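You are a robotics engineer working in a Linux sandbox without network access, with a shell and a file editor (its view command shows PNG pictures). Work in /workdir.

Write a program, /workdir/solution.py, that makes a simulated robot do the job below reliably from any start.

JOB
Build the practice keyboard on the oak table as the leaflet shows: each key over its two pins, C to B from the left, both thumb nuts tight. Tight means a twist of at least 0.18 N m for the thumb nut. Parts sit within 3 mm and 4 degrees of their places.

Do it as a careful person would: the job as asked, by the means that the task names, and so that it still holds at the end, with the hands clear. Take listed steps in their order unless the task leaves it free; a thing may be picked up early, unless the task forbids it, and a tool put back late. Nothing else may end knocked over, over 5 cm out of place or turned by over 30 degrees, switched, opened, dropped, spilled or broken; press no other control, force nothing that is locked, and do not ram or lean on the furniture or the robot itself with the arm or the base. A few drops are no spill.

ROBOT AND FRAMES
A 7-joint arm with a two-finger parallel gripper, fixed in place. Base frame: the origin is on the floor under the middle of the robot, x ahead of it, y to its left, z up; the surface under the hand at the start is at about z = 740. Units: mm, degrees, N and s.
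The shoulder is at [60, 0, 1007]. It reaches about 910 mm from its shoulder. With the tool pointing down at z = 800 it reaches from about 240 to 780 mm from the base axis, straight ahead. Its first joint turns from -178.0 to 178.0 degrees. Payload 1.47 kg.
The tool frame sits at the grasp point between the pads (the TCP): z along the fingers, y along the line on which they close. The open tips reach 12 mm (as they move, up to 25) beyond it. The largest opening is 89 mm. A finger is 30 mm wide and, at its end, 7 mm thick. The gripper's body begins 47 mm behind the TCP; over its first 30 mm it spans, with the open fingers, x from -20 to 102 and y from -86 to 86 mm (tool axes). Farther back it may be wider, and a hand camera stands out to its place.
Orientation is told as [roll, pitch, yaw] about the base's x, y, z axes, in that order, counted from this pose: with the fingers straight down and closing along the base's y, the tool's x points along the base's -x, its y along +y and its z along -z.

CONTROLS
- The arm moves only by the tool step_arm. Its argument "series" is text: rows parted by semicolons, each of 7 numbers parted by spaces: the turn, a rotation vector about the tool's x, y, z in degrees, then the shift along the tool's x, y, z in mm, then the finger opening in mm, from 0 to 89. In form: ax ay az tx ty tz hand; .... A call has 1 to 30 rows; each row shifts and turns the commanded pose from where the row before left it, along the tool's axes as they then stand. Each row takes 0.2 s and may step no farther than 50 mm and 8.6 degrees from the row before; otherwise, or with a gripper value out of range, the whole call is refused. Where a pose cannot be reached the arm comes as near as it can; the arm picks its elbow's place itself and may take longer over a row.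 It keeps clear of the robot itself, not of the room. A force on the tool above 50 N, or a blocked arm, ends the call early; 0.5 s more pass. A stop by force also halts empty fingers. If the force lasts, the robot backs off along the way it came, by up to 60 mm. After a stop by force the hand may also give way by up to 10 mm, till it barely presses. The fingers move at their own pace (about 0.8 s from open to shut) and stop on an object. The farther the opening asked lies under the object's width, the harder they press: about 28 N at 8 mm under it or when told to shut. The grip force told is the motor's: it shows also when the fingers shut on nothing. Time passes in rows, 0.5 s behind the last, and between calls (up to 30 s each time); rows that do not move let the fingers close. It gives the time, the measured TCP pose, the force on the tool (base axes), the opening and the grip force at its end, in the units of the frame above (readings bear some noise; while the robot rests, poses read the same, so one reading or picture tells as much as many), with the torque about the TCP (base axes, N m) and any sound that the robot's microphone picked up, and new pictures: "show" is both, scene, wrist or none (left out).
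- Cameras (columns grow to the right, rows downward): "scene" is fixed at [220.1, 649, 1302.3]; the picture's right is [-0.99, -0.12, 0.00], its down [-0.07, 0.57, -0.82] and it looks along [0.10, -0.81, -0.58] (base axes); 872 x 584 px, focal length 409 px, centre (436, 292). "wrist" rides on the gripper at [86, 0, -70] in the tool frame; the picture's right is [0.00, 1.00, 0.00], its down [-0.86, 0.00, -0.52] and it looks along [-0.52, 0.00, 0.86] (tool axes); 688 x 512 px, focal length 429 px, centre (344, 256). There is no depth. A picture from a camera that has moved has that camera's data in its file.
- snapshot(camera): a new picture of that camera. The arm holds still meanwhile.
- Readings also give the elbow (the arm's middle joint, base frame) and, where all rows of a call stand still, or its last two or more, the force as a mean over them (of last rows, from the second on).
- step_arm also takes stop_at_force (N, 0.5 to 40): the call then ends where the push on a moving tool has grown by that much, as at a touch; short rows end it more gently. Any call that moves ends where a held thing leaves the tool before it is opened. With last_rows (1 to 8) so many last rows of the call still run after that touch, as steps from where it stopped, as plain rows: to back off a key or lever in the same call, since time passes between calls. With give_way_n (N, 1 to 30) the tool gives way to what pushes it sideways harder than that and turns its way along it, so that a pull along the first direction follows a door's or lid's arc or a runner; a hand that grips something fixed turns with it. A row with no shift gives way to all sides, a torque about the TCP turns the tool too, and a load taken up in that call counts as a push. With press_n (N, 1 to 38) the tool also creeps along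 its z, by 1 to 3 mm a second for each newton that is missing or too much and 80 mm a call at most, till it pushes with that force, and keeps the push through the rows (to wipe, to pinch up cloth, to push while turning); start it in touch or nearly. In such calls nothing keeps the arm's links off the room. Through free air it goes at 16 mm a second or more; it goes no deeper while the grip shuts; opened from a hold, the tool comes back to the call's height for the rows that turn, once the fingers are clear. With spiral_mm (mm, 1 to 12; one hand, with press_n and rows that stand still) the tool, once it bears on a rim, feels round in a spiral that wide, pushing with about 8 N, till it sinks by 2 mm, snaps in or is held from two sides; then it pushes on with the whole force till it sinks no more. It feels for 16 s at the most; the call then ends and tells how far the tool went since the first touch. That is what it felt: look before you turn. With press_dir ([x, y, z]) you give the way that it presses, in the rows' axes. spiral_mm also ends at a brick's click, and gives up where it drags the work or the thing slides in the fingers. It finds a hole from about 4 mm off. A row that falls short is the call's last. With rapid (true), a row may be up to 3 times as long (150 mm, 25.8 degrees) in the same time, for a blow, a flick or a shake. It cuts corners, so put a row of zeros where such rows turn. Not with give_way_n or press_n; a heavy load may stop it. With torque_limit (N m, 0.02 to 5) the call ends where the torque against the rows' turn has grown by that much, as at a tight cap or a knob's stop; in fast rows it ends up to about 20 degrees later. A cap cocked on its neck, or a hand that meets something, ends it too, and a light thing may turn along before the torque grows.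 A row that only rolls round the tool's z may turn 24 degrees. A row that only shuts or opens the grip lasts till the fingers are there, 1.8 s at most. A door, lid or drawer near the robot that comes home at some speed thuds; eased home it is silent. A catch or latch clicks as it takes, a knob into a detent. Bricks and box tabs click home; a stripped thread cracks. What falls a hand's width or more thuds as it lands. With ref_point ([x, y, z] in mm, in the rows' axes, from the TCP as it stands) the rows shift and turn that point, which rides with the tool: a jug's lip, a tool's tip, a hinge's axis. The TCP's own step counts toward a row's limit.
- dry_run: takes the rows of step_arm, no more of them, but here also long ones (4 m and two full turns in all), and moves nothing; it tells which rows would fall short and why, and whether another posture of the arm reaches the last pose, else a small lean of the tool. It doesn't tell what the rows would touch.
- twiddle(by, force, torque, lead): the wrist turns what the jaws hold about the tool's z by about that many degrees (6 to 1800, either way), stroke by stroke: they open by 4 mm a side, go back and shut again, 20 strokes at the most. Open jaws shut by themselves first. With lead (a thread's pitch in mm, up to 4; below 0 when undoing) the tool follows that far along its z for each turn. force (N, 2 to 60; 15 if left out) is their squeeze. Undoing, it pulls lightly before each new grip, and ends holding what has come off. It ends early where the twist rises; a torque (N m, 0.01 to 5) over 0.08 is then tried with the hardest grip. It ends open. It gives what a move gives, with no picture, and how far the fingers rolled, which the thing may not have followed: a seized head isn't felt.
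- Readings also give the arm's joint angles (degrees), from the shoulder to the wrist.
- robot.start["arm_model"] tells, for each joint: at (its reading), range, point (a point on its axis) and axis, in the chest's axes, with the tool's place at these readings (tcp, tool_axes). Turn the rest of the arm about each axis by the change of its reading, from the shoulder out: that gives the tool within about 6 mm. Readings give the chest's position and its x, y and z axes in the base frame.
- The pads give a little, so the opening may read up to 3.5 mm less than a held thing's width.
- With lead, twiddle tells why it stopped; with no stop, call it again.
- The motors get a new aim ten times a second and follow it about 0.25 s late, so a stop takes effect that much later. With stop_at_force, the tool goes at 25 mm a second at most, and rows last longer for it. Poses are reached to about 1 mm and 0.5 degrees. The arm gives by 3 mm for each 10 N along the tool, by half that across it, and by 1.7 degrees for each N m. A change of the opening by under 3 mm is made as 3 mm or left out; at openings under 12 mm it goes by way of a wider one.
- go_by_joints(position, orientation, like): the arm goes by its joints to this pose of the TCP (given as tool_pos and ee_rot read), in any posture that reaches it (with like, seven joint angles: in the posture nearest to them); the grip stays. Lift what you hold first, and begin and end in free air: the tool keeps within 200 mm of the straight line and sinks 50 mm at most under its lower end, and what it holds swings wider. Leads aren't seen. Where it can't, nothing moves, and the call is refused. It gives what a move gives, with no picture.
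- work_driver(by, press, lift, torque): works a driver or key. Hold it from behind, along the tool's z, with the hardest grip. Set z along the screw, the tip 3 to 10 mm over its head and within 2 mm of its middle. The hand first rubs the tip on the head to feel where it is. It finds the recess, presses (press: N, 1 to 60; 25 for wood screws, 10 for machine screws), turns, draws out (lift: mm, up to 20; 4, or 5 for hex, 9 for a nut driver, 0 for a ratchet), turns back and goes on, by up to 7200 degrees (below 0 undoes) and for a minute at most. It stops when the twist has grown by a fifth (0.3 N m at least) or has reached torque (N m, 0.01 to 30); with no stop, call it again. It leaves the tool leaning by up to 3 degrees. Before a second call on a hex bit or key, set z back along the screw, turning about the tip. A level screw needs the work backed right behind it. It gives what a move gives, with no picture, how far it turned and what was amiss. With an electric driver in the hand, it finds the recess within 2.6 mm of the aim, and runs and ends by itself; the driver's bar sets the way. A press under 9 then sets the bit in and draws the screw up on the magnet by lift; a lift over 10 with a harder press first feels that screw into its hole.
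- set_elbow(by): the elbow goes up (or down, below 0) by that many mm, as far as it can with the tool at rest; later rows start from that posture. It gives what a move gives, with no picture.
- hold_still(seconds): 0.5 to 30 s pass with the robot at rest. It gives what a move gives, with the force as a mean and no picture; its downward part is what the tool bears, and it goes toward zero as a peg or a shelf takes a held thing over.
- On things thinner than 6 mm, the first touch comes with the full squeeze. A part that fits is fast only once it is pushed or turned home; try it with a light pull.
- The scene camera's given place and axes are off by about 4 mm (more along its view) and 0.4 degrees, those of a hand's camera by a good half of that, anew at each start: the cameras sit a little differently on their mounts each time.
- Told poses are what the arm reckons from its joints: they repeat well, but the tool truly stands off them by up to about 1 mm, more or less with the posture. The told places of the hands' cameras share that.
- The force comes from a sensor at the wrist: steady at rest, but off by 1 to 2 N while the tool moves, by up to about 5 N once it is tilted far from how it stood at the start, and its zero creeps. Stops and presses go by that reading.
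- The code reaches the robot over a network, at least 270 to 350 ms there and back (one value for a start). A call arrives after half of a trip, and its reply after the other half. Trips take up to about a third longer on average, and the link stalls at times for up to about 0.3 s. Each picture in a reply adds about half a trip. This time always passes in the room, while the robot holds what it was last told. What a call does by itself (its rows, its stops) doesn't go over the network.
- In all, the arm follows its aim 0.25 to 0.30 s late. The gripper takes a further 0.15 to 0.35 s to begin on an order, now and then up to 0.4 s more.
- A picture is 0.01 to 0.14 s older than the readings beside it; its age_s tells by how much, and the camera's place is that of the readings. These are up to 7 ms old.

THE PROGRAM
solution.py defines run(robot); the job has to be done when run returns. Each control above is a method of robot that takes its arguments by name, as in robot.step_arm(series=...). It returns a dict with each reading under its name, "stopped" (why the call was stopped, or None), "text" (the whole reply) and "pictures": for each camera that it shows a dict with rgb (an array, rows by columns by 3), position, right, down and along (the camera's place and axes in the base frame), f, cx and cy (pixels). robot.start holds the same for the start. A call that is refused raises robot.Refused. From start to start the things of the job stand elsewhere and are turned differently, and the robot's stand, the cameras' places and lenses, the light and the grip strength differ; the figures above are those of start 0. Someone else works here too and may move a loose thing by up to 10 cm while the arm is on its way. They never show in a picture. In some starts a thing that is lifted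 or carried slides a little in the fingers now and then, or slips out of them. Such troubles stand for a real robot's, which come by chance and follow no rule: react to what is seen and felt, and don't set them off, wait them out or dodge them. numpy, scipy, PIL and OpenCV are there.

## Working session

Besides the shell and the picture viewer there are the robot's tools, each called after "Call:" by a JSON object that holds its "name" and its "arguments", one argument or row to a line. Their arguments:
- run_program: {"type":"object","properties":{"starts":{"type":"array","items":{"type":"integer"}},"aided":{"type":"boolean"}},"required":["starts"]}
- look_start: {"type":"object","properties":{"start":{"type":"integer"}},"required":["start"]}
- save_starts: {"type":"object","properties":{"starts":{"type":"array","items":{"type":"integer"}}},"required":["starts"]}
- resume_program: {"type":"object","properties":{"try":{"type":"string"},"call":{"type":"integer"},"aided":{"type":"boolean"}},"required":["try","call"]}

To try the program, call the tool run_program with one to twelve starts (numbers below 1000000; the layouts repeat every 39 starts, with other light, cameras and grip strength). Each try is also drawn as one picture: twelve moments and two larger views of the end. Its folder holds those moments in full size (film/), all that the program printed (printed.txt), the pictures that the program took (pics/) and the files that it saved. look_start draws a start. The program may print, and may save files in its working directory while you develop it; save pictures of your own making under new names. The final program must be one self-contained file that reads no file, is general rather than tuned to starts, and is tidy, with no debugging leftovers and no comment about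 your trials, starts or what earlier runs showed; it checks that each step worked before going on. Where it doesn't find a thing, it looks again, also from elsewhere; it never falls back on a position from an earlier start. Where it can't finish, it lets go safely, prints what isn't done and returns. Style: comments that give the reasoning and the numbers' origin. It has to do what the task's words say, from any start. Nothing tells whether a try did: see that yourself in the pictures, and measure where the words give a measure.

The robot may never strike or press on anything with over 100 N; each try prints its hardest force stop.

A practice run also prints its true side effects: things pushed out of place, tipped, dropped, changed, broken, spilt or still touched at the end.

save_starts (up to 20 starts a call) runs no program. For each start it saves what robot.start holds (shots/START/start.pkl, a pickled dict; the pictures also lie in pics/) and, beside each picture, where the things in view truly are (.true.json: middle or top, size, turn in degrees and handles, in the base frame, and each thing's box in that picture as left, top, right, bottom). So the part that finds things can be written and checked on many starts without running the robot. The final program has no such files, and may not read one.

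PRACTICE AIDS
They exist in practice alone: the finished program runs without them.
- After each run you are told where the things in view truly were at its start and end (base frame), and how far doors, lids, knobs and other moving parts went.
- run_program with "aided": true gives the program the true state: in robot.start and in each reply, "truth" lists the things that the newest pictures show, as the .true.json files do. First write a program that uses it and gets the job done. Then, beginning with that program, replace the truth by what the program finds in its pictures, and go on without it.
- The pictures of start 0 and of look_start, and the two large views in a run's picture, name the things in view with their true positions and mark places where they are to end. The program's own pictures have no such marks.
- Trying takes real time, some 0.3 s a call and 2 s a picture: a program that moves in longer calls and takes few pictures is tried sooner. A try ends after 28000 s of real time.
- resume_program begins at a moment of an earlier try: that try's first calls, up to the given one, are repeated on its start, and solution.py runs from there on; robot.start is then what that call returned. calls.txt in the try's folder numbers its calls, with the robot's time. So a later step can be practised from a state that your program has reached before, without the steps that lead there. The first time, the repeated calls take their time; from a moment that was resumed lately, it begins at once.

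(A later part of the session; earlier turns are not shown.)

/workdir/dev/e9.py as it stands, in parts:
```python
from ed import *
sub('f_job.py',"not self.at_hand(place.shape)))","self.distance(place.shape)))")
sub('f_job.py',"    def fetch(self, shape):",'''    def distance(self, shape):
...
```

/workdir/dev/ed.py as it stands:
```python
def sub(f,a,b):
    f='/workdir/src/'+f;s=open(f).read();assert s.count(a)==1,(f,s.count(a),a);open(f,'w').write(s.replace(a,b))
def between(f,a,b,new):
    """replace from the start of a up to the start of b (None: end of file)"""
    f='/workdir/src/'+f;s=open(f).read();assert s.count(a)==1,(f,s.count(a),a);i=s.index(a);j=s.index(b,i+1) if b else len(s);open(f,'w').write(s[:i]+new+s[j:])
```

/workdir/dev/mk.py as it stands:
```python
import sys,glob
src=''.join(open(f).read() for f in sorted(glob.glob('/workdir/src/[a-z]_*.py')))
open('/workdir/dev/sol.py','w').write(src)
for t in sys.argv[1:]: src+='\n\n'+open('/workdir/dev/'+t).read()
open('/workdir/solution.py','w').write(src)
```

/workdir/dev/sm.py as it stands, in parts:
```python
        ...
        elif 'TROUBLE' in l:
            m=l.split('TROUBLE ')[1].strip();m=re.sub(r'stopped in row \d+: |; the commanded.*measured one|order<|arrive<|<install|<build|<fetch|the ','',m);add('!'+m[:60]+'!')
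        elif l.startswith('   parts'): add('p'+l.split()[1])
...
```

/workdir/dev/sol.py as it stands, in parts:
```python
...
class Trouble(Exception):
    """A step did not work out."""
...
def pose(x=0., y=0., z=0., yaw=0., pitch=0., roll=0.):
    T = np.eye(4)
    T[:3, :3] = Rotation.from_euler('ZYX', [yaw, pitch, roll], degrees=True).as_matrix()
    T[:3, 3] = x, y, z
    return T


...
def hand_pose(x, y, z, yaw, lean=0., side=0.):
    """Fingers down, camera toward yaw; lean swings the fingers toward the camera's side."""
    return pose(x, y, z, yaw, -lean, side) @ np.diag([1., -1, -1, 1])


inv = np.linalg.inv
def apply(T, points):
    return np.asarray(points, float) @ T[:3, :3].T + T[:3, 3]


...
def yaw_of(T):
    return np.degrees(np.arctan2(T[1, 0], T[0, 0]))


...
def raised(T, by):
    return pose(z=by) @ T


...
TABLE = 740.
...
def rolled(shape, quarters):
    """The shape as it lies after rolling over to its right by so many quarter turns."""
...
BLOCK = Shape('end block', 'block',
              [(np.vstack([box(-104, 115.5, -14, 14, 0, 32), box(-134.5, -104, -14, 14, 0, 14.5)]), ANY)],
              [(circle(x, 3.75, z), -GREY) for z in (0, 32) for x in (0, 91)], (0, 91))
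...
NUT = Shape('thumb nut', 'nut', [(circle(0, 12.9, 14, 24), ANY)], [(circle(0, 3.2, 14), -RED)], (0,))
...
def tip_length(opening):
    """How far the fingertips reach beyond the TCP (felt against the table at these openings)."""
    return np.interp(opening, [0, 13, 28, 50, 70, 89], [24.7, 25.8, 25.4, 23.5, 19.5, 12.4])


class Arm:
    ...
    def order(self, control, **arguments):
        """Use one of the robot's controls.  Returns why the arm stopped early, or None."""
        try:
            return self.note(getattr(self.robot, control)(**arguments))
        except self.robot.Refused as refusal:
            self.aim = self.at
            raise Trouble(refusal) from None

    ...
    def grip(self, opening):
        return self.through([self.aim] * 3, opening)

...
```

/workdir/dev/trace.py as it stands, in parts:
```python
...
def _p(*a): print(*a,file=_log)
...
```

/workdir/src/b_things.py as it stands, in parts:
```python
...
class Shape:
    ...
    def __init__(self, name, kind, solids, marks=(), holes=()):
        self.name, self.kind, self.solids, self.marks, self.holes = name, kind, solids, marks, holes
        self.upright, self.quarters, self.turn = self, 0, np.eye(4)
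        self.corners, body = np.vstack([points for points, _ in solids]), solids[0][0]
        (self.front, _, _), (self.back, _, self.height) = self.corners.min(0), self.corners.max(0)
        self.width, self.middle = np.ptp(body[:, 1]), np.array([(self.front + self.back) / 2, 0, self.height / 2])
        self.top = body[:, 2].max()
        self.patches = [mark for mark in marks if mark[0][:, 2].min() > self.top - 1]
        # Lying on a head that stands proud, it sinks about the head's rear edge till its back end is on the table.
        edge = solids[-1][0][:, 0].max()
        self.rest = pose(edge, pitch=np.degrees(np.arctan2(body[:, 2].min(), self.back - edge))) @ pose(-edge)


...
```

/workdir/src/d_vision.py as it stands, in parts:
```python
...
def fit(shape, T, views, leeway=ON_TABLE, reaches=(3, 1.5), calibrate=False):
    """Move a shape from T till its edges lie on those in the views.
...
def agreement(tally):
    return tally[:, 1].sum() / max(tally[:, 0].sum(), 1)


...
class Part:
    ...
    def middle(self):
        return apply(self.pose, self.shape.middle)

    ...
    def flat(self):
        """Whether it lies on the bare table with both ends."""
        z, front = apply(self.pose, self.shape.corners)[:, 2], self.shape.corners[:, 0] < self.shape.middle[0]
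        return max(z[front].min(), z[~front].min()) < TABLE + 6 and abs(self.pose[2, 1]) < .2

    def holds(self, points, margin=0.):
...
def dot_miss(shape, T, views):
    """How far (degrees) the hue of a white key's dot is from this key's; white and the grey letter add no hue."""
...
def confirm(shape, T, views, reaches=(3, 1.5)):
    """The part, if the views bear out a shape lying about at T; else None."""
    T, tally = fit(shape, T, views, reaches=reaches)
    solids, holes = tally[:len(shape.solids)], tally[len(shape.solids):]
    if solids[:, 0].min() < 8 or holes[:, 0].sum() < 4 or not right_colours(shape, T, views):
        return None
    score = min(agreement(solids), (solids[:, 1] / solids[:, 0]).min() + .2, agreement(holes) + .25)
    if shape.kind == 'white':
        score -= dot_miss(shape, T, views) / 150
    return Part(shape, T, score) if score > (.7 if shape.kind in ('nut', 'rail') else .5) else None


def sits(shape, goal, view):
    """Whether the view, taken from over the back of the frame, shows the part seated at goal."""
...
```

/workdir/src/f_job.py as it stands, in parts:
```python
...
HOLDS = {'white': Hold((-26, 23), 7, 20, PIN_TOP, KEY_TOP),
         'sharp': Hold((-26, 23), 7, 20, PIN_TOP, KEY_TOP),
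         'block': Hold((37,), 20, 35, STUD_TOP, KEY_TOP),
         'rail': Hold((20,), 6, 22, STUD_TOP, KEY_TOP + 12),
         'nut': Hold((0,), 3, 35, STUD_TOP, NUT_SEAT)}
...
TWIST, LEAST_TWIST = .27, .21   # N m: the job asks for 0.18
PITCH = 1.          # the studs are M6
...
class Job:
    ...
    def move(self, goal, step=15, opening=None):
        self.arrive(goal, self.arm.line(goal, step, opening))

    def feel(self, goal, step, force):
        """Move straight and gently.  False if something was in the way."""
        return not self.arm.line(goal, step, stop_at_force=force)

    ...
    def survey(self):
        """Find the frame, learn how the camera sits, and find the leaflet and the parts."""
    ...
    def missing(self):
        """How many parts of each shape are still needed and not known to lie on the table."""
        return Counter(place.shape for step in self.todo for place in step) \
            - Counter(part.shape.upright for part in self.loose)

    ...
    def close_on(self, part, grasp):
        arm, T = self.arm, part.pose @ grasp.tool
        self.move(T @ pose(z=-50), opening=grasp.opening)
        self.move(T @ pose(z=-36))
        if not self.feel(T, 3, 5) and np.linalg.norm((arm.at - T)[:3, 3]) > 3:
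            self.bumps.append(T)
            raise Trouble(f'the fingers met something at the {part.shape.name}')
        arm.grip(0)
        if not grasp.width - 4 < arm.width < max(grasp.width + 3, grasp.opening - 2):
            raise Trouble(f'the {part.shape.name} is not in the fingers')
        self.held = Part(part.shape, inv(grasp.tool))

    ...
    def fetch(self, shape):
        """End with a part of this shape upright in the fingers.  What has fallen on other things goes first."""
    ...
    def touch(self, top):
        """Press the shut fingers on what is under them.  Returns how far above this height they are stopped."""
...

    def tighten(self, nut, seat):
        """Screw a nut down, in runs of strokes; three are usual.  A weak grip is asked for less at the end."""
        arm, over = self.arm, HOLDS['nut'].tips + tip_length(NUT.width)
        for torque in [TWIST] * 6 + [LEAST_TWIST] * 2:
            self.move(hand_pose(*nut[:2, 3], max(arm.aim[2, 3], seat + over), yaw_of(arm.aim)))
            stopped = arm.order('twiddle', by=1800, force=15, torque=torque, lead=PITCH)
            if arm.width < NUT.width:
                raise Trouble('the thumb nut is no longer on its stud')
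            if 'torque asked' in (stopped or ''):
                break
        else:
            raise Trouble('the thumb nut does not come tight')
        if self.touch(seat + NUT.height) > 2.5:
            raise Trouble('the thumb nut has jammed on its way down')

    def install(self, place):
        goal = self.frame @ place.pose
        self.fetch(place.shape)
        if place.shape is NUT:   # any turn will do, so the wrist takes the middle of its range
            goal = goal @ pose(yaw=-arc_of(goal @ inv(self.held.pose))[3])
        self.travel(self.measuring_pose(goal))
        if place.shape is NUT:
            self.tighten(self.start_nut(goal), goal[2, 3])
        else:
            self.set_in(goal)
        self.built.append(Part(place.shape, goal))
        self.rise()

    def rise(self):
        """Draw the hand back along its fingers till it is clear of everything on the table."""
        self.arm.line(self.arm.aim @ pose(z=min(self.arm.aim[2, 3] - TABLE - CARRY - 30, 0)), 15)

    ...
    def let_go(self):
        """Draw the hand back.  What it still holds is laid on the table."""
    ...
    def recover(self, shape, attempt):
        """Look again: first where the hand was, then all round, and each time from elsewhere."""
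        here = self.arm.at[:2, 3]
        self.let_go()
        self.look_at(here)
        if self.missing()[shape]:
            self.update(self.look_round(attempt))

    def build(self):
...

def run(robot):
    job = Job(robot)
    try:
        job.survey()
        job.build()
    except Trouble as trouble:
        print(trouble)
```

```bash
cd /workdir/runs; for f in 0*/trace.txt; do awk -v f=${f%/*} '/^==/{p=$2" "$3} /^#/ && /left the tool/{s=$0; sub(/ F .*/,"",s); print f, p, s}' $f; done | sed 's/<install//; s/<fetch//; s/<build//; s/ | .*//' | cut -c1-110; grep -h "twiddle" 020_start8/trace.txt | sed 's/ F .* w / w /' | cut -c1-260
```

```text
016_start17 D key #187 t363  line<move<take (133.36 279.54 72.44
016_start17 D sharp #259 t500  line<move<take (-163.65 -200.46 73.54
016_start17 left end #384 t716  travel<lay_down<let_go (-183.84 311.00 140.74
016_start36 D key #58 t118  travel<lay_down<bring_near (-18.53 310.64 128.14
017_start4 D sharp #203 t363  line<move<lift (-163.40 -243.08 74.07
017_start4 D sharp #216 t386  line<move<lift (-163.10 -241.88 73.47
017_start4 A sharp #269 t477  line<move<lift (-58.72 -270.28 75.87
017_start5 left end #291 t528  grip<set_in (22.88 98.16 74.80
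017_start72 F sharp #231 t425  line<move<lift (-107.71 -210.77 127.47
020_start10 G key #124 t214  order<line<move (-147.57 292.21 72.86
020_start10 key rail #363 t628  order<line<move (-215.04 26.03 71.66
020_start15 G key #104 t179  order<line<move (-155.85 283.18 73.20
020_start15 B key #163 t282  order<line<move (-80.18 301.27 73.50
020_start15 A sharp #342 t604  order<line<move (-26.35 -222.98 129.20
020_start72 G sharp #274 t463  order<line<move (-59.43 -217.02 72.73
020_start72 left thumb #460 t798 go_by_joints order<swing<travel (-65.09 -212.79 124.93
027_start8  #294 t522  grip<take<roll_over (-153.89 346.53 35.02
#386 t733 twiddle order<tighten<install (-14.36 97.71 95.72 | -165.09 0.20 0.10) w 38.4 0.0 q 63 20 -7 114 3 45 174 fingers rolled: 1080.0 strokes: 7
#388 t796 twiddle order<tighten<install (-14.29 98.35 92.72 | -145.19 0.80 0.90) w 38.4 0.0 q 59 19 -1 115 0 43 157 fingers rolled: 880.0 strokes: 6
#390 t832 twiddle order<tighten<install (-14.36 97.99 92.92 | 45.71 -0.50 -0.20) w 38.4 0.1 q 30 22 28 114 -14 46 -23 fingers rolled: 206.0 strokes: 4 stopped: the twist at the wrist rose to the torque asked for
#417 t941 twiddle order<tighten<install (-14.97 -98.09 96.52 | 160.31 0.00 -0.70) w 38.9 0.0 q 72 24 -39 114 21 48 175 fingers rolled: 1090.0 strokes: 7
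#419 t1004 twiddle order<tighten<install (-14.27 -97.80 94.32 | 159.51 0.40 0.20) w 38.9 0.0 q 74 25 -41 114 22 47 175 fingers rolled: 900.0 strokes: 6
#421 t1057 twiddle order<tighten<install (-14.90 -98.16 94.32 | -176.29 0.00 -0.00) w 39.7 0.0 q 83 30 -52 113 31 51 145 fingers rolled: 380.0 strokes: 6 stopped: the twist at the wrist rose to the torque asked for
```

```bash
cd /workdir/dev; cat > /tmp/e.py <<'EOF'
from ed import *
sub('d_vision.py',"""        score -= dot_miss(shape, T, views) / 150
""","""        score -= dot_miss(shape, T, views) / 150
    # A block has its holes on both faces; only its sloping nose tells which is up.
    if shape is BLOCK and agreement(fit(rolled(BLOCK, 2), T, views)[1][:1]) > agreement(solids) + .06:
        shape = rolled(BLOCK, 2)
""")
between('f_job.py',"    def tighten(self","    def install(",'''    def screw(self, nut, way, torque, lowest):
        """One run of strokes on a nut, from over its axis.  Returns whether the twist rose to that torque."""
        arm = self.arm
        z = max(arm.aim[2, 3], lowest + HOLDS['nut'].tips + tip_length(NUT.width))
        self.move(hand_pose(*nut[:2, 3], z, yaw_of(arm.aim)))
        return 'torque asked' in (arm.order('twiddle', by=1800 * way, force=15, torque=torque, lead=PITCH * way) or '')

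    def tighten(self, nut, seat):
        """Screw a nut down; its six turns take three runs.  A weak grip is asked for less at the end."""
        for torque in [TWIST] * 6 + [LEAST_TWIST] * 2:
            tight = self.screw(nut, 1, torque, seat)
            if self.arm.width < NUT.width:
                raise Trouble('the thumb nut is no longer on its stud')
            if tight:
                break
        stand = self.touch(seat + NUT.height)
        if stand > 2.5:
            self.unscrew(nut, seat + stand)
            raise Trouble('the thumb nut has jammed on its way down')
        if not tight:
            print('A thumb nut is down, but the fingers slip before it is tight.')

    def unscrew(self, nut, height):
        """End with the nut in the fingers."""
        arm, tool = self.arm, hand_pose(0, 0, HOLDS['nut'].tips + tip_length(NUT.width), 0)
        arm.grip(HOLDS['nut'].opening)
        self.feel(raised(arm.aim, height + tool[2, 3] - arm.aim[2, 3]), 3, 5)
        for _ in range(6):
            self.screw(nut, -1, 3 * TWIST, height)
            if arm.width < NUT.width + 2:
                self.held = Part(NUT, inv(tool))
                break

''')
between('f_job.py',"def run(robot):",None,'''    def withdraw(self):
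        """End with empty fingers, well clear.  A part for which there is no spot is set down where the hand is."""
        with suppress(Trouble):
            self.let_go()
        with suppress(Trouble):
            if self.held:
                self.feel(raised(self.arm.aim, TABLE - self.arm.aim[2, 3]), 3, 3)
                self.arm.grip(self.arm.width + 8)
                self.rise()
            self.move(raised(self.arm.aim, 80))


def run(robot):
    job = Job(robot)
    try:
        job.survey()
        job.build()
        print('The keyboard is built.')
    except Trouble as trouble:
        print(f'Stopped: {trouble}.  Not fitted:', ', '.join(place.name for step in job.todo for place in step))
    job.withdraw()
''')
s=open('/workdir/src/f_job.py').read().replace("                            break\n\n\n    def withdraw","                            break\n\n    def withdraw");open('/workdir/src/f_job.py','w').write(s)
EOF
PYTHONPATH=. python /tmp/e.py
cat > x6.py <<'EOF'
_t=Job.touch;_n=[]
def _touch(self,top):
    r=_t(self,top);_p('ROLL touch',r);_n.append(1)
    return r+2.6 if len(_n)==1 else r
Job.touch=_touch
EOF
python res.py 20 8 366 x6.py
```

```text
(no output)
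```

Call:
{"name": "resume_program", "arguments": {
  "try": "020_start8",
  "call": 366
}}

```text
start 8: the program ran to its end; ended at 789 s after 114 calls; force stops 0; side effects: none; picture: runs/032_start8/film.png
truly, at the start (base frame, mm): red dot key middle [177.0, 566.0, 749.0], turned 49.0 degrees; orange dot key middle [293.0, 668.0, 749.0], turned 42.0 degrees; yellow dot key middle [88.0, 445.0, 749.0], turned 46.0 degrees; green dot key middle [245.0, 588.0, 749.0], turned 44.0 degrees; blue dot key middle [124.0, 491.0, 749.0], turned 46.0 degrees; purple dot key middle [275.0, 622.0, 749.0], turned 45.0 degrees; pink dot key middle [163.0, 509.0, 749.0], turned 45.0 degrees; sharp key middle [488.0, 43.0, 755.0], turned 42.0 degrees; sharp key middle [489.0, 95.0, 755.0], turned -138.0 degrees; sharp key middle [533.0, 111.0, 755.0], turned -135.0 degrees; sharp key middle [547.0, 151.0, 755.0], turned -136.0 degrees; sharp key middle [563.0, 187.0, 755.0], turned -137.0 degrees; end block middle [634.0, 193.0, 756.0], turned -137.0 degrees; end block middle [691.0, 253.0, 756.0], turned -144.0 degrees; key rail middle [305.0, 206.0, 747.0], turned -49.0 degrees; thumb nut middle [595.0, -43.0, 747.0], turned 138.0 degrees
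truly, at the end (base frame, mm): red dot key middle [359.0, 416.0, 778.0], turned -45.0 degrees; orange dot key middle [376.0, 400.0, 778.0], turned -45.0 degrees; yellow dot key middle [392.0, 383.0, 778.0], turned -45.0 degrees; green dot key middle [409.0, 367.0, 778.0], turned -45.0 degrees; blue dot key middle [425.0, 350.0, 778.0], turned -46.0 degrees; purple dot key middle [442.0, 334.0, 778.0], turned -45.0 degrees; pink dot key middle [458.0, 317.0, 778.0], turned -46.0 degrees; sharp key middle [383.0, 427.0, 784.0], turned -45.0 degrees; sharp key middle [403.0, 408.0, 784.0], turned -45.0 degrees; sharp key middle [432.0, 378.0, 784.0], turned -46.0 degrees; sharp key middle [451.0, 360.0, 784.0], turned -46.0 degrees; sharp key middle [471.0, 341.0, 784.0], turned -45.0 degrees; end block middle [340.0, 436.0, 773.0], turned -45.0 degrees; end block middle [478.0, 298.0, 773.0], turned -45.0 degrees; key rail middle [416.0, 373.0, 796.0], turned -45.0 degrees; thumb nut middle [595.0, -43.0, 747.0], turned 138.0 degrees
Stopped: the thumb nut cannot be reached.  Not fitted: left thumb nut, right thumb nut
```

```bash
cd /workdir/dev; grep "ROLL\|TROUBLE\|fallen\|==\|twiddle\|parts" ../runs/032_start8/trace.txt | sed 's/ F .* w / w /; s/ q [-0-9 ]*/ /' | cut -c1-210
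```

```text
== left thumb nut at call 366
   !! TROUBLE the thumb nut cannot be reached shift<fetch<install
   parts 1 thu(656,71,0)1.00
== left thumb nut at call 377
   !! TROUBLE the thumb nut cannot be reached shift<fetch<install
   parts 0
== right thumb nut at call 387
   !! TROUBLE the thumb nut cannot be reached shift<fetch<install
   parts 0
== right thumb nut at call 397
   !! TROUBLE the thumb nut cannot be reached shift<fetch<install
   parts 0
== left thumb nut at call 407
   !! TROUBLE the thumb nut cannot be reached shift<fetch<install
   parts 0
== left thumb nut at call 417
   !! TROUBLE the thumb nut cannot be reached shift<fetch<install
   parts 0
== right thumb nut at call 427
   !! TROUBLE the thumb nut cannot be reached shift<fetch<install
   parts 0
== right thumb nut at call 437
   !! TROUBLE the thumb nut cannot be reached shift<fetch<install
   parts 0
   !! TROUBLE it found no way there; nothing moved travel<overlook<look_round
   parts 2 thu(656,71,0)1.00 thu(595,-43,-0)1.00
== left thumb nut at call 467
   !! TROUBLE the thumb nut cannot be reached shift<fetch<install
   parts 2 thu(595,-43,0)1.00 thu(657,70,0)1.00
== left thumb nut at call 477
   !! TROUBLE the thumb nut cannot be reached shift<fetch<install
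```

```bash
cd /workdir/dev; cat > /tmp/e.py <<'EOF'
from ed import *
sub('d_vision.py',"""        z, front = apply(self.pose, self.shape.corners)[:, 2], self.shape.corners[:, 0] < self.shape.middle[0]
        return max(z[front].min(), z[~front].min()) < TABLE + 6 and abs(self.pose[2, 1]) < .2
""","""        corners = self.shape.corners
        z, front = apply(self.pose, corners)[:, 2] - corners[:, 2].min(), corners[:, 0] < self.shape.middle[0]
        return max(z[front].min(), z[~front].min()) < TABLE + 6 and abs(self.pose[2, 1]) < .2
""")
sub('f_job.py',"        if self.missing()[shape]:\n","        if self.missing()[shape] or attempt > 1:\n")
EOF
PYTHONPATH=. python /tmp/e.py; python res.py 20 8 366 x6.py
```

```text
(no output)
```

Call:
{"name": "resume_program", "arguments": {
  "try": "020_start8",
  "call": 366
}}

```text
start 8: the program ran to its end; ended at 1915 s after 211 calls; force stops 0; side effects: none; picture: runs/033_start8/film.png
truly, at the start (base frame, mm): red dot key middle [177.0, 566.0, 749.0], turned 49.0 degrees; orange dot key middle [293.0, 668.0, 749.0], turned 42.0 degrees; yellow dot key middle [88.0, 445.0, 749.0], turned 46.0 degrees; green dot key middle [245.0, 588.0, 749.0], turned 44.0 degrees; blue dot key middle [124.0, 491.0, 749.0], turned 46.0 degrees; purple dot key middle [275.0, 622.0, 749.0], turned 45.0 degrees; pink dot key middle [163.0, 509.0, 749.0], turned 45.0 degrees; sharp key middle [488.0, 43.0, 755.0], turned 42.0 degrees; sharp key middle [489.0, 95.0, 755.0], turned -138.0 degrees; sharp key middle [533.0, 111.0, 755.0], turned -135.0 degrees; sharp key middle [547.0, 151.0, 755.0], turned -136.0 degrees; sharp key middle [563.0, 187.0, 755.0], turned -137.0 degrees; end block middle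 [634.0, 193.0, 756.0], turned -137.0 degrees; end block middle [691.0, 253.0, 756.0], turned -144.0 degrees; key rail middle [305.0, 206.0, 747.0], turned -49.0 degrees; thumb nut middle [595.0, -43.0, 747.0], turned 138.0 degrees
truly, at the end (base frame, mm): red dot key middle [359.0, 416.0, 778.0], turned -45.0 degrees; orange dot key middle [376.0, 400.0, 778.0], turned -45.0 degrees; yellow dot key middle [392.0, 384.0, 778.0], turned -45.0 degrees; green dot key middle [408.0, 367.0, 778.0], turned -45.0 degrees; blue dot key middle [425.0, 351.0, 778.0], turned -46.0 degrees; purple dot key middle [442.0, 334.0, 778.0], turned -45.0 degrees; pink dot key middle [458.0, 317.0, 778.0], turned -46.0 degrees; sharp key middle [383.0, 428.0, 784.0], turned -45.0 degrees; sharp key middle [403.0, 408.0, 784.0], turned -45.0 degrees; sharp key middle [432.0, 379.0, 784.0], turned -46.0 degrees; sharp key middle [451.0, 360.0, 784.0], turned -46.0 degrees; sharp key middle [470.0, 341.0, 784.0], turned -45.0 degrees; end block middle [340.0, 436.0, 773.0], turned -45.0 degrees; end block middle [478.0, 298.0, 773.0], turned -45.0 degrees; key rail middle [416.0, 373.0, 796.0], turned -45.0 degrees; thumb nut middle [346.0, 442.0, 816.0], turned -150.0 degrees
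solution.py:925: UserWarning: Gimbal lock detected. Setting third angle to zero since it is not possible to uniquely determine all angles.
  return all(abs(arc_of(T)[3]) < 168 and self.arm.joints(T) is not None for T in poses)
solution.py:1082: UserWarning: Gimbal lock detected. Setting third angle to zero since it is not possible to uniquely determine all angles.
  return part.flat and bool(self.upright_grasp(part, ignore))
Stopped: no thumb nut lies ready.  Not fitted: left thumb nut, right thumb nut
```

```bash
cd /workdir/dev; grep "ROLL\|TROUBLE\|fallen\|==\|twiddle\|parts" ../runs/033_start8/trace.txt | sed 's/ F .* w / w /; s/ q [-0-9 ]*/ /; s/twiddle screw<//; s/fingers rolled//' | cut -c1-190
```

```text
== left thumb nut at call 366
#387 t737 tighten<install (-14.07 97.29 96.22 | -166.79 0.50 -1.00) w 38.4 0.1 : 1080.0 strokes: 7
#389 t800 tighten<install (-14.07 97.57 94.12 | -147.09 -0.10 -0.60) w 38.4 0.1 : 880.0 strokes: 6
#391 t837 tighten<install (-14.07 97.99 94.52 | 47.51 0.10 0.10) w 38.4 0.0 : 207.0 strokes: 4 stopped: the twist at the wrist rose to the torque asked for
ROLL touch 0.8231854649656043
#400 t919 unscrew<tighten (-14.64 98.14 97.22 | -152.19 0.20 0.70) w 38.4 0.0 : -880.0 strokes: 6
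#402 t996 unscrew<tighten (-14.50 98.28 100.42 | -151.99 0.00 0.80) w 38.4 0.1 : -900.0 strokes: 6
#404 t1043 unscrew<tighten (-14.07 98.28 107.62 | -152.29 0.30 0.30) w 25.2 27.9 : -540.0 strokes: 4 stopped: it has come off its thread and is still held
   !! TROUBLE the thumb nut has jammed on its way down tighten<install<build
   !! TROUBLE there is no room to lay the thumb nut down lay_aside<let_go<recover
   !! TROUBLE there is no room to lay the thumb nut down lay_aside<let_go<recover
   !! TROUBLE there is no room to lay the thumb nut down lay_aside<let_go<recover
== left thumb nut at call 407
   !! TROUBLE the thumb nut does not go on its stud start_nut<install<build
   !! TROUBLE there is no room to lay the thumb nut down lay_aside<let_go<recover
   !! TROUBLE there is no room to lay the thumb nut down lay_aside<let_go<recover
   !! TROUBLE there is no room to lay the thumb nut down lay_aside<let_go<recover
== right thumb nut at call 551
   !! TROUBLE no thumb nut lies ready fetch<install<build
   !! TROUBLE there is no room to lay the thumb nut down lay_aside<let_go<recover
   !! TROUBLE there is no room to lay the thumb nut down lay_aside<let_go<recover
   !! TROUBLE there is no room to lay the thumb nut down lay_aside<let_go<recover
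== right thumb nut at call 554
   !! TROUBLE no thumb nut lies ready fetch<install<build
   !! TROUBLE there is no room to lay the thumb nut down lay_aside<let_go<recover
   !! TROUBLE there is no room to lay the thumb nut down lay_aside<let_go<recover
   !! TROUBLE there is no room to lay the thumb nut down lay_aside<let_go<recover
== left thumb nut at call 557
   !! TROUBLE no thumb nut lies ready fetch<install<build
   !! TROUBLE there is no room to lay the thumb nut down lay_aside<let_go<recover
   !! TROUBLE there is no room to lay the thumb nut down lay_aside<let_go<recover
   !! TROUBLE there is no room to lay the thumb nut down lay_aside<let_go<recover
== left thumb nut at call 560
   !! TROUBLE no thumb nut lies ready fetch<install<build
   !! TROUBLE there is no room to lay the thumb nut down lay_aside<let_go<recover
   !! TROUBLE there is no room to lay the thumb nut down lay_aside<let_go<recover
   !! TROUBLE there is no room to lay the thumb nut down lay_aside<let_go<recover
== right thumb nut at call 563
   !! TROUBLE no thumb nut lies ready fetch<install<build
   !! TROUBLE there is no room to lay the thumb nut down lay_aside<let_go<recover
   !! TROUBLE there is no room to lay the thumb nut down lay_aside<let_go<recover
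   !! TROUBLE there is no room to lay the thumb nut down lay_aside<let_go<recover
== right thumb nut at call 566
   !! TROUBLE no thumb nut lies ready fetch<install<build
   !! TROUBLE there is no room to lay the thumb nut down lay_aside<let_go<recover
   !! TROUBLE there is no room to lay the thumb nut down lay_aside<let_go<recover
   !! TROUBLE there is no room to lay the thumb nut down lay_aside<let_go<recover
== left thumb nut at call 569
   !! TROUBLE no thumb nut lies ready fetch<install<build
   !! TROUBLE there is no room to lay the thumb nut down lay_aside<let_go<recover
   !! TROUBLE there is no room to lay the thumb nut down lay_aside<let_go<recover
   !! TROUBLE there is no room to lay the thumb nut down lay_aside<let_go<recover
== left thumb nut at call 572
   !! TROUBLE no thumb nut lies ready fetch<install<build
   !! TROUBLE there is no room to lay the thumb nut down lay_aside<let_go<withdraw
```

```bash
cd /workdir/dev; cat > /tmp/e.py <<'EOF'
from ed import *
sub('b_things.py',"""        edge = solids[-1][0][:, 0].max()
        self.rest = pose(edge, pitch=np.degrees(np.arctan2(body[:, 2].min(), self.back - edge))) @ pose(-edge)
""","""        edge, proud = solids[-1][0][:, 0].max(), body[:, 2].min() - self.corners[:, 2].min()
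        self.rest = pose(edge, pitch=np.degrees(np.arctan2(proud, self.back - edge))) @ pose(-edge)
""")
sub('f_job.py',"""        goal = self.frame @ place.pose
        self.fetch(place.shape)
""","""        goal = self.frame @ place.pose
        if self.held:
            self.let_go()
        self.fetch(place.shape)
""")
EOF
PYTHONPATH=. python /tmp/e.py; python res.py 20 8 366 x6.py
```

```text
(no output)
```

Call:
{"name": "resume_program", "arguments": {
  "try": "020_start8",
  "call": 366
}}

```text
start 8: the program ran to its end; ended at 2160 s after 346 calls; force stops 0; side effects: none; picture: runs/034_start8/film.png
truly, at the start (base frame, mm): red dot key middle [177.0, 566.0, 749.0], turned 49.0 degrees; orange dot key middle [293.0, 668.0, 749.0], turned 42.0 degrees; yellow dot key middle [88.0, 445.0, 749.0], turned 46.0 degrees; green dot key middle [245.0, 588.0, 749.0], turned 44.0 degrees; blue dot key middle [124.0, 491.0, 749.0], turned 46.0 degrees; purple dot key middle [275.0, 622.0, 749.0], turned 45.0 degrees; pink dot key middle [163.0, 509.0, 749.0], turned 45.0 degrees; sharp key middle [488.0, 43.0, 755.0], turned 42.0 degrees; sharp key middle [489.0, 95.0, 755.0], turned -138.0 degrees; sharp key middle [533.0, 111.0, 755.0], turned -135.0 degrees; sharp key middle [547.0, 151.0, 755.0], turned -136.0 degrees; sharp key middle [563.0, 187.0, 755.0], turned -137.0 degrees; end block middle [634.0, 193.0, 756.0], turned -137.0 degrees; end block middle [691.0, 253.0, 756.0], turned -144.0 degrees; key rail middle [305.0, 206.0, 747.0], turned -49.0 degrees; thumb nut middle [595.0, -43.0, 747.0], turned 138.0 degrees
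truly, at the end (base frame, mm): red dot key middle [359.0, 416.0, 778.0], turned -45.0 degrees; orange dot key middle [376.0, 399.0, 778.0], turned -45.0 degrees; yellow dot key middle [392.0, 383.0, 778.0], turned -45.0 degrees; green dot key middle [408.0, 367.0, 778.0], turned -45.0 degrees; blue dot key middle [425.0, 350.0, 778.0], turned -46.0 degrees; purple dot key middle [442.0, 333.0, 778.0], turned -45.0 degrees; pink dot key middle [458.0, 317.0, 778.0], turned -46.0 degrees; sharp key middle [383.0, 427.0, 784.0], turned -45.0 degrees; sharp key middle [403.0, 408.0, 784.0], turned -45.0 degrees; sharp key middle [432.0, 378.0, 784.0], turned -46.0 degrees; sharp key middle [451.0, 359.0, 784.0], turned -46.0 degrees; sharp key middle [470.0, 340.0, 784.0], turned -45.0 degrees; end block middle [340.0, 436.0, 773.0], turned -45.0 degrees; end block middle [478.0, 297.0, 773.0], turned -45.0 degrees; key rail middle [416.0, 373.0, 796.0], turned -45.0 degrees; thumb nut middle [346.0, 442.0, 816.0], turned -38.0 degrees
Stopped: no thumb nut lies ready.  Not fitted: left thumb nut
```

```bash
cd /workdir/dev; python sm.py 34 | cut -c1-900
```

```text
034_start8 | left nut: ROLL touch 1.2231854649655816 !thumb nut has jammed on its way down tighten! p0 p1 s s s s s s s s s s s s s s s s s s s s s s s s s s s s s s !arm has fallen short move<come_over<start_nut! p1 p1 | right nut: ROLL touch 1.2231733000171516 | left nut: !no thumb nut lies ready fetch! p0 p0 !no thumb nut lies ready fetch! p0 p0 !no thumb nut lies ready fetch! p0 p0 !no thumb nut lies ready fetch! cpu 22.11
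```

```bash
cd /workdir/dev; awk '/== left thumb nut at call/{n++} n==2' ../runs/034_start8/trace.txt | grep -v snapshot | sed 's/ M .* w / w /; s/ q [-0-9 ]*/ /; s/<install//; s/<fetch//' | cut -c1-170 | sed -n '1,34p'; grep -n "TROUBLE\|parts" ../runs/034_start8/trace.txt | head -8 | cut -c1-120
```

```text
== left thumb nut at call 440
#441 t1120  grip<travel<take (-213.79 -323.11 289.42 | -44.69 -31.20 -0.10) F -0.6 0.1 -0.4 w 50.0 0.0 
#442 t1122 go_by_joints travel<take (-56.60 -384.26 125.32 | -44.89 0.10 0.10) F -0.4 -0.3 0.5 w 50.0 0.0 
   fit thumb nut take (-57.30 -384.99 0.82 | -45.40 -0.00 0.00) moved [ 0.54 -0.22 -0.  ] [-0.   -0.   -0.41] [[48, 48], [24, 24]]
#444 t1124  move<close_on<take (-57.16 -384.96 79.32 | -45.49 0.20 0.10) F -0.4 -0.3 0.4 w 34.9 0.1 
#445 t1125  move<close_on<take (-56.95 -385.46 66.22 | -45.49 0.10 0.10) F -0.6 -0.3 0.6 w 34.9 0.0 
#446 t1128  feel<close_on<take (-57.23 -385.03 29.12 | -45.49 0.20 0.10) F -0.4 -0.1 0.6 w 34.9 0.1 
#447 t1130  grip<close_on<take (-57.45 -384.96 28.92 | -45.49 0.20 0.10) F -0.4 -0.2 0.5 w 26.0 28.0 
#448 t1132  move<lift (-57.45 -384.68 68.92 | -45.49 0.10 0.10) F -0.6 -0.3 -0.5 w 26.0 28.4 
#449 t1134  move<lift (-57.38 -384.75 124.82 | -45.49 0.10 0.10) F -0.4 -0.1 -0.1 w 26.0 27.6 
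#450 t1136 go_by_joints travel<build (-13.08 96.58 124.82 | -0.19 0.20 -0.10) F -0.5 -0.3 0.1 w 26.0 28.1 
#451 t1138  move<come_over<start_nut (-15.20 98.70 124.92 | -0.09 0.20 -0.10) F -0.5 -0.2 -0.2 w 26.0 27.8 
   fit thumb nut measure<come_over<start_nut (-14.70 98.39 96.78 | -0.16 -0.43 -0.06) moved [-0.31 -0.09 -0.  ] [ 0.01 -0.64 -0.  ] [[48, 46], [24, 24]]
#453 t1140  move<come_over<start_nut (-13.30 98.77 117.32 | 12.21 0.70 0.00) F -0.3 0.0 0.2 w 26.0 27.6 
#454 t1142  move<come_over<start_nut (-13.15 98.35 112.22 | 12.11 0.60 -0.10) F -1.2 -0.9 4.1 w 26.0 27.6 
#455 t1144  move<come_over<start_nut (-12.94 98.42 112.12 | 12.11 0.60 -0.10) F -4.6 -6.0 14.9 w 26.0 27.6 
#456 t1146  feel<lower<start_nut (-12.80 98.56 108.92 | 12.21 0.20 0.00) F -0.2 0.4 0.8 w 25.6 27.9 stopped in row 7: the force on the tool changed by as much as was aske
#457 t1163  spiral<lower<start_nut (-12.87 97.36 109.22 | 12.11 0.60 0.10) F 0.5 0.6 3.7 w 25.6 27.8 the tool went since the first touch: [1.0, -0.3, 0.2]
#458 t1180  spiral<lower<start_nut (-13.22 98.28 108.82 | 12.61 0.80 -0.10) F -1.4 -0.3 3.0 w 25.6 28.3 the tool went since the first touch: [-0.7, 0.3, -0.3]
#459 t1198  spiral<lower<start_nut (-11.88 99.48 109.22 | 11.91 0.90 -0.30) F 0.3 -1.0 2.2 w 25.6 27.4 the tool went since the first touch: [0.1, 2.1, 0.3]
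#460 t1199  move<come_over<start_nut (-11.74 99.20 124.62 | 10.91 0.50 -0.10) F -0.3 -0.2 0.0 w 25.6 27.6 
#461 t1200  move<come_over<start_nut (-13.30 99.90 124.32 | -0.19 0.50 -0.10) F -0.2 -0.2 0.0 w 25.6 27.7 
   fit thumb nut measure<come_over<start_nut (-15.57 99.46 99.04 | -0.25 -0.04 -0.08) moved [-2.14 -0.01  2.52] [-0.04  0.09 -0.  ] [[44, 44], [24, 24]]
#463 t1202  move<come_over<start_nut (-11.81 99.27 114.92 | 11.81 0.40 -0.10) F -0.4 0.0 0.1 w 25.6 27.5 
#464 t1204  move<come_over<start_nut (-11.81 99.41 109.22 | 11.81 0.40 -0.10) F -0.7 -0.5 2.6 w 25.6 27.8 
#465 t1205  move<come_over<start_nut (-11.17 99.48 108.82 | 11.71 0.30 -0.30) F -2.7 -2.7 12.3 w 25.6 28.2 
#466 t1207  feel<lower<start_nut (-11.32 99.34 109.12 | 11.81 0.50 -0.10) F -0.8 -0.8 2.5 w 25.6 28.1 stopped in row 4: the force on the tool changed by as much as was as
#467 t1224  spiral<lower<start_nut (-10.47 97.50 109.22 | 11.11 0.60 0.10) F -1.7 0.2 2.9 w 25.6 27.6 the tool went since the first touch: [1.9, -0.8, 0.0]
#468 t1241  spiral<lower<start_nut (-10.82 98.98 109.12 | 13.01 0.40 0.20) F 0.0 -0.8 2.1 w 25.6 28.1 the tool went since the first touch: [-2.0, 0.9, -0.3]
#469 t1258  spiral<lower<start_nut (-9.83 98.98 108.82 | 12.61 0.70 0.10) F -0.6 0.3 3.0 w 25.6 28.2 the tool went since the first touch: [1.4, -0.1, -0.6]
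#470 t1260  move<come_over<start_nut (-10.96 97.99 121.82 | 12.11 0.80 0.10) F -0.3 -0.1 0.0 w 25.6 27.8 
#471 t1261  move<come_over<start_nut (-12.09 97.85 122.52 | 0.01 0.70 0.10) F -0.6 -0.3 0.1 w 25.6 27.8 
   fit thumb nut measure<come_over<start_nut (-14.12 97.71 96.95 | 0.03 0.09 0.14) moved [0.33 0.03 0.3 ] [ 0.01 -0.13 -0.  ] [[44, 44], [24, 24]]
#473 t1263  move<come_over<start_nut (-12.38 97.85 113.72 | 11.81 0.70 0.10) F -0.6 -0.1 0.2 w 25.6 28.4 
42:   !! TROUBLE the thumb nut has jammed on its way down tighten<install<build
60:   parts 0
70:   !! TROUBLE it found no way there; nothing moved travel<overlook<look_round
82:   parts 1 thu(656,71,0)1.00
211:   !! TROUBLE the arm has fallen short move<come_over<start_nut
227:   parts 1 thu(242,585,0)1.00
245:   !! TROUBLE it found no way there; nothing moved travel<overlook<look_round
248:   parts 1 thu(242,585,0)1.00
```

```bash
cd /workdir/dev; cat > /tmp/e.py <<'EOF'
from ed import *
sub('f_job.py',"""                self.held = Part(NUT, inv(tool))
""","""                arm.grip(0)
                self.held = Part(NUT, inv(tool))
""")
EOF
PYTHONPATH=. python /tmp/e.py; python res.py 20 8 366 x6.py
```

```text
(no output)
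```

Call:
{"name": "resume_program", "arguments": {
  "try": "020_start8",
  "call": 366
}}

```text
start 8: the program ran to its end; ended at 1513 s after 120 calls; force stops 0; side effects: none; picture: runs/035_start8/film.png
truly, at the start (base frame, mm): red dot key middle [177.0, 566.0, 749.0], turned 49.0 degrees; orange dot key middle [293.0, 668.0, 749.0], turned 42.0 degrees; yellow dot key middle [88.0, 445.0, 749.0], turned 46.0 degrees; green dot key middle [245.0, 588.0, 749.0], turned 44.0 degrees; blue dot key middle [124.0, 491.0, 749.0], turned 46.0 degrees; purple dot key middle [275.0, 622.0, 749.0], turned 45.0 degrees; pink dot key middle [163.0, 509.0, 749.0], turned 45.0 degrees; sharp key middle [488.0, 43.0, 755.0], turned 42.0 degrees; sharp key middle [489.0, 95.0, 755.0], turned -138.0 degrees; sharp key middle [533.0, 111.0, 755.0], turned -135.0 degrees; sharp key middle [547.0, 151.0, 755.0], turned -136.0 degrees; sharp key middle [563.0, 187.0, 755.0], turned -137.0 degrees; end block middle [634.0, 193.0, 756.0], turned -137.0 degrees; end block middle [691.0, 253.0, 756.0], turned -144.0 degrees; key rail middle [305.0, 206.0, 747.0], turned -49.0 degrees; thumb nut middle [595.0, -43.0, 747.0], turned 138.0 degrees
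truly, at the end (base frame, mm): red dot key middle [359.0, 416.0, 778.0], turned -45.0 degrees; orange dot key middle [375.0, 399.0, 778.0], turned -45.0 degrees; yellow dot key middle [392.0, 383.0, 778.0], turned -45.0 degrees; green dot key middle [408.0, 367.0, 778.0], turned -45.0 degrees; blue dot key middle [425.0, 350.0, 778.0], turned -46.0 degrees; purple dot key middle [442.0, 333.0, 778.0], turned -45.0 degrees; pink dot key middle [458.0, 317.0, 778.0], turned -46.0 degrees; sharp key middle [383.0, 427.0, 784.0], turned -45.0 degrees; sharp key middle [403.0, 408.0, 784.0], turned -45.0 degrees; sharp key middle [432.0, 378.0, 784.0], turned -46.0 degrees; sharp key middle [451.0, 359.0, 784.0], turned -46.0 degrees; sharp key middle [470.0, 340.0, 784.0], turned -45.0 degrees; end block middle [339.0, 436.0, 773.0], turned -45.0 degrees; end block middle [478.0, 298.0, 773.0], turned -45.0 degrees; key rail middle [416.0, 373.0, 796.0], turned -45.0 degrees; thumb nut middle [484.0, 303.0, 810.0], turned -24.0 degrees
The keyboard is built.
```

```bash
cd /workdir/dev; python sm.py 35 | cut -c1-900; python mk.py trace.py
```

```text
035_start8 | left nut: ROLL touch 1.2231854649655816 !thumb nut has jammed on its way down tighten! p1 ROLL touch 1.023185464965536 | right nut: s ROLL touch 1.3231733000171744 cpu 4.237
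```

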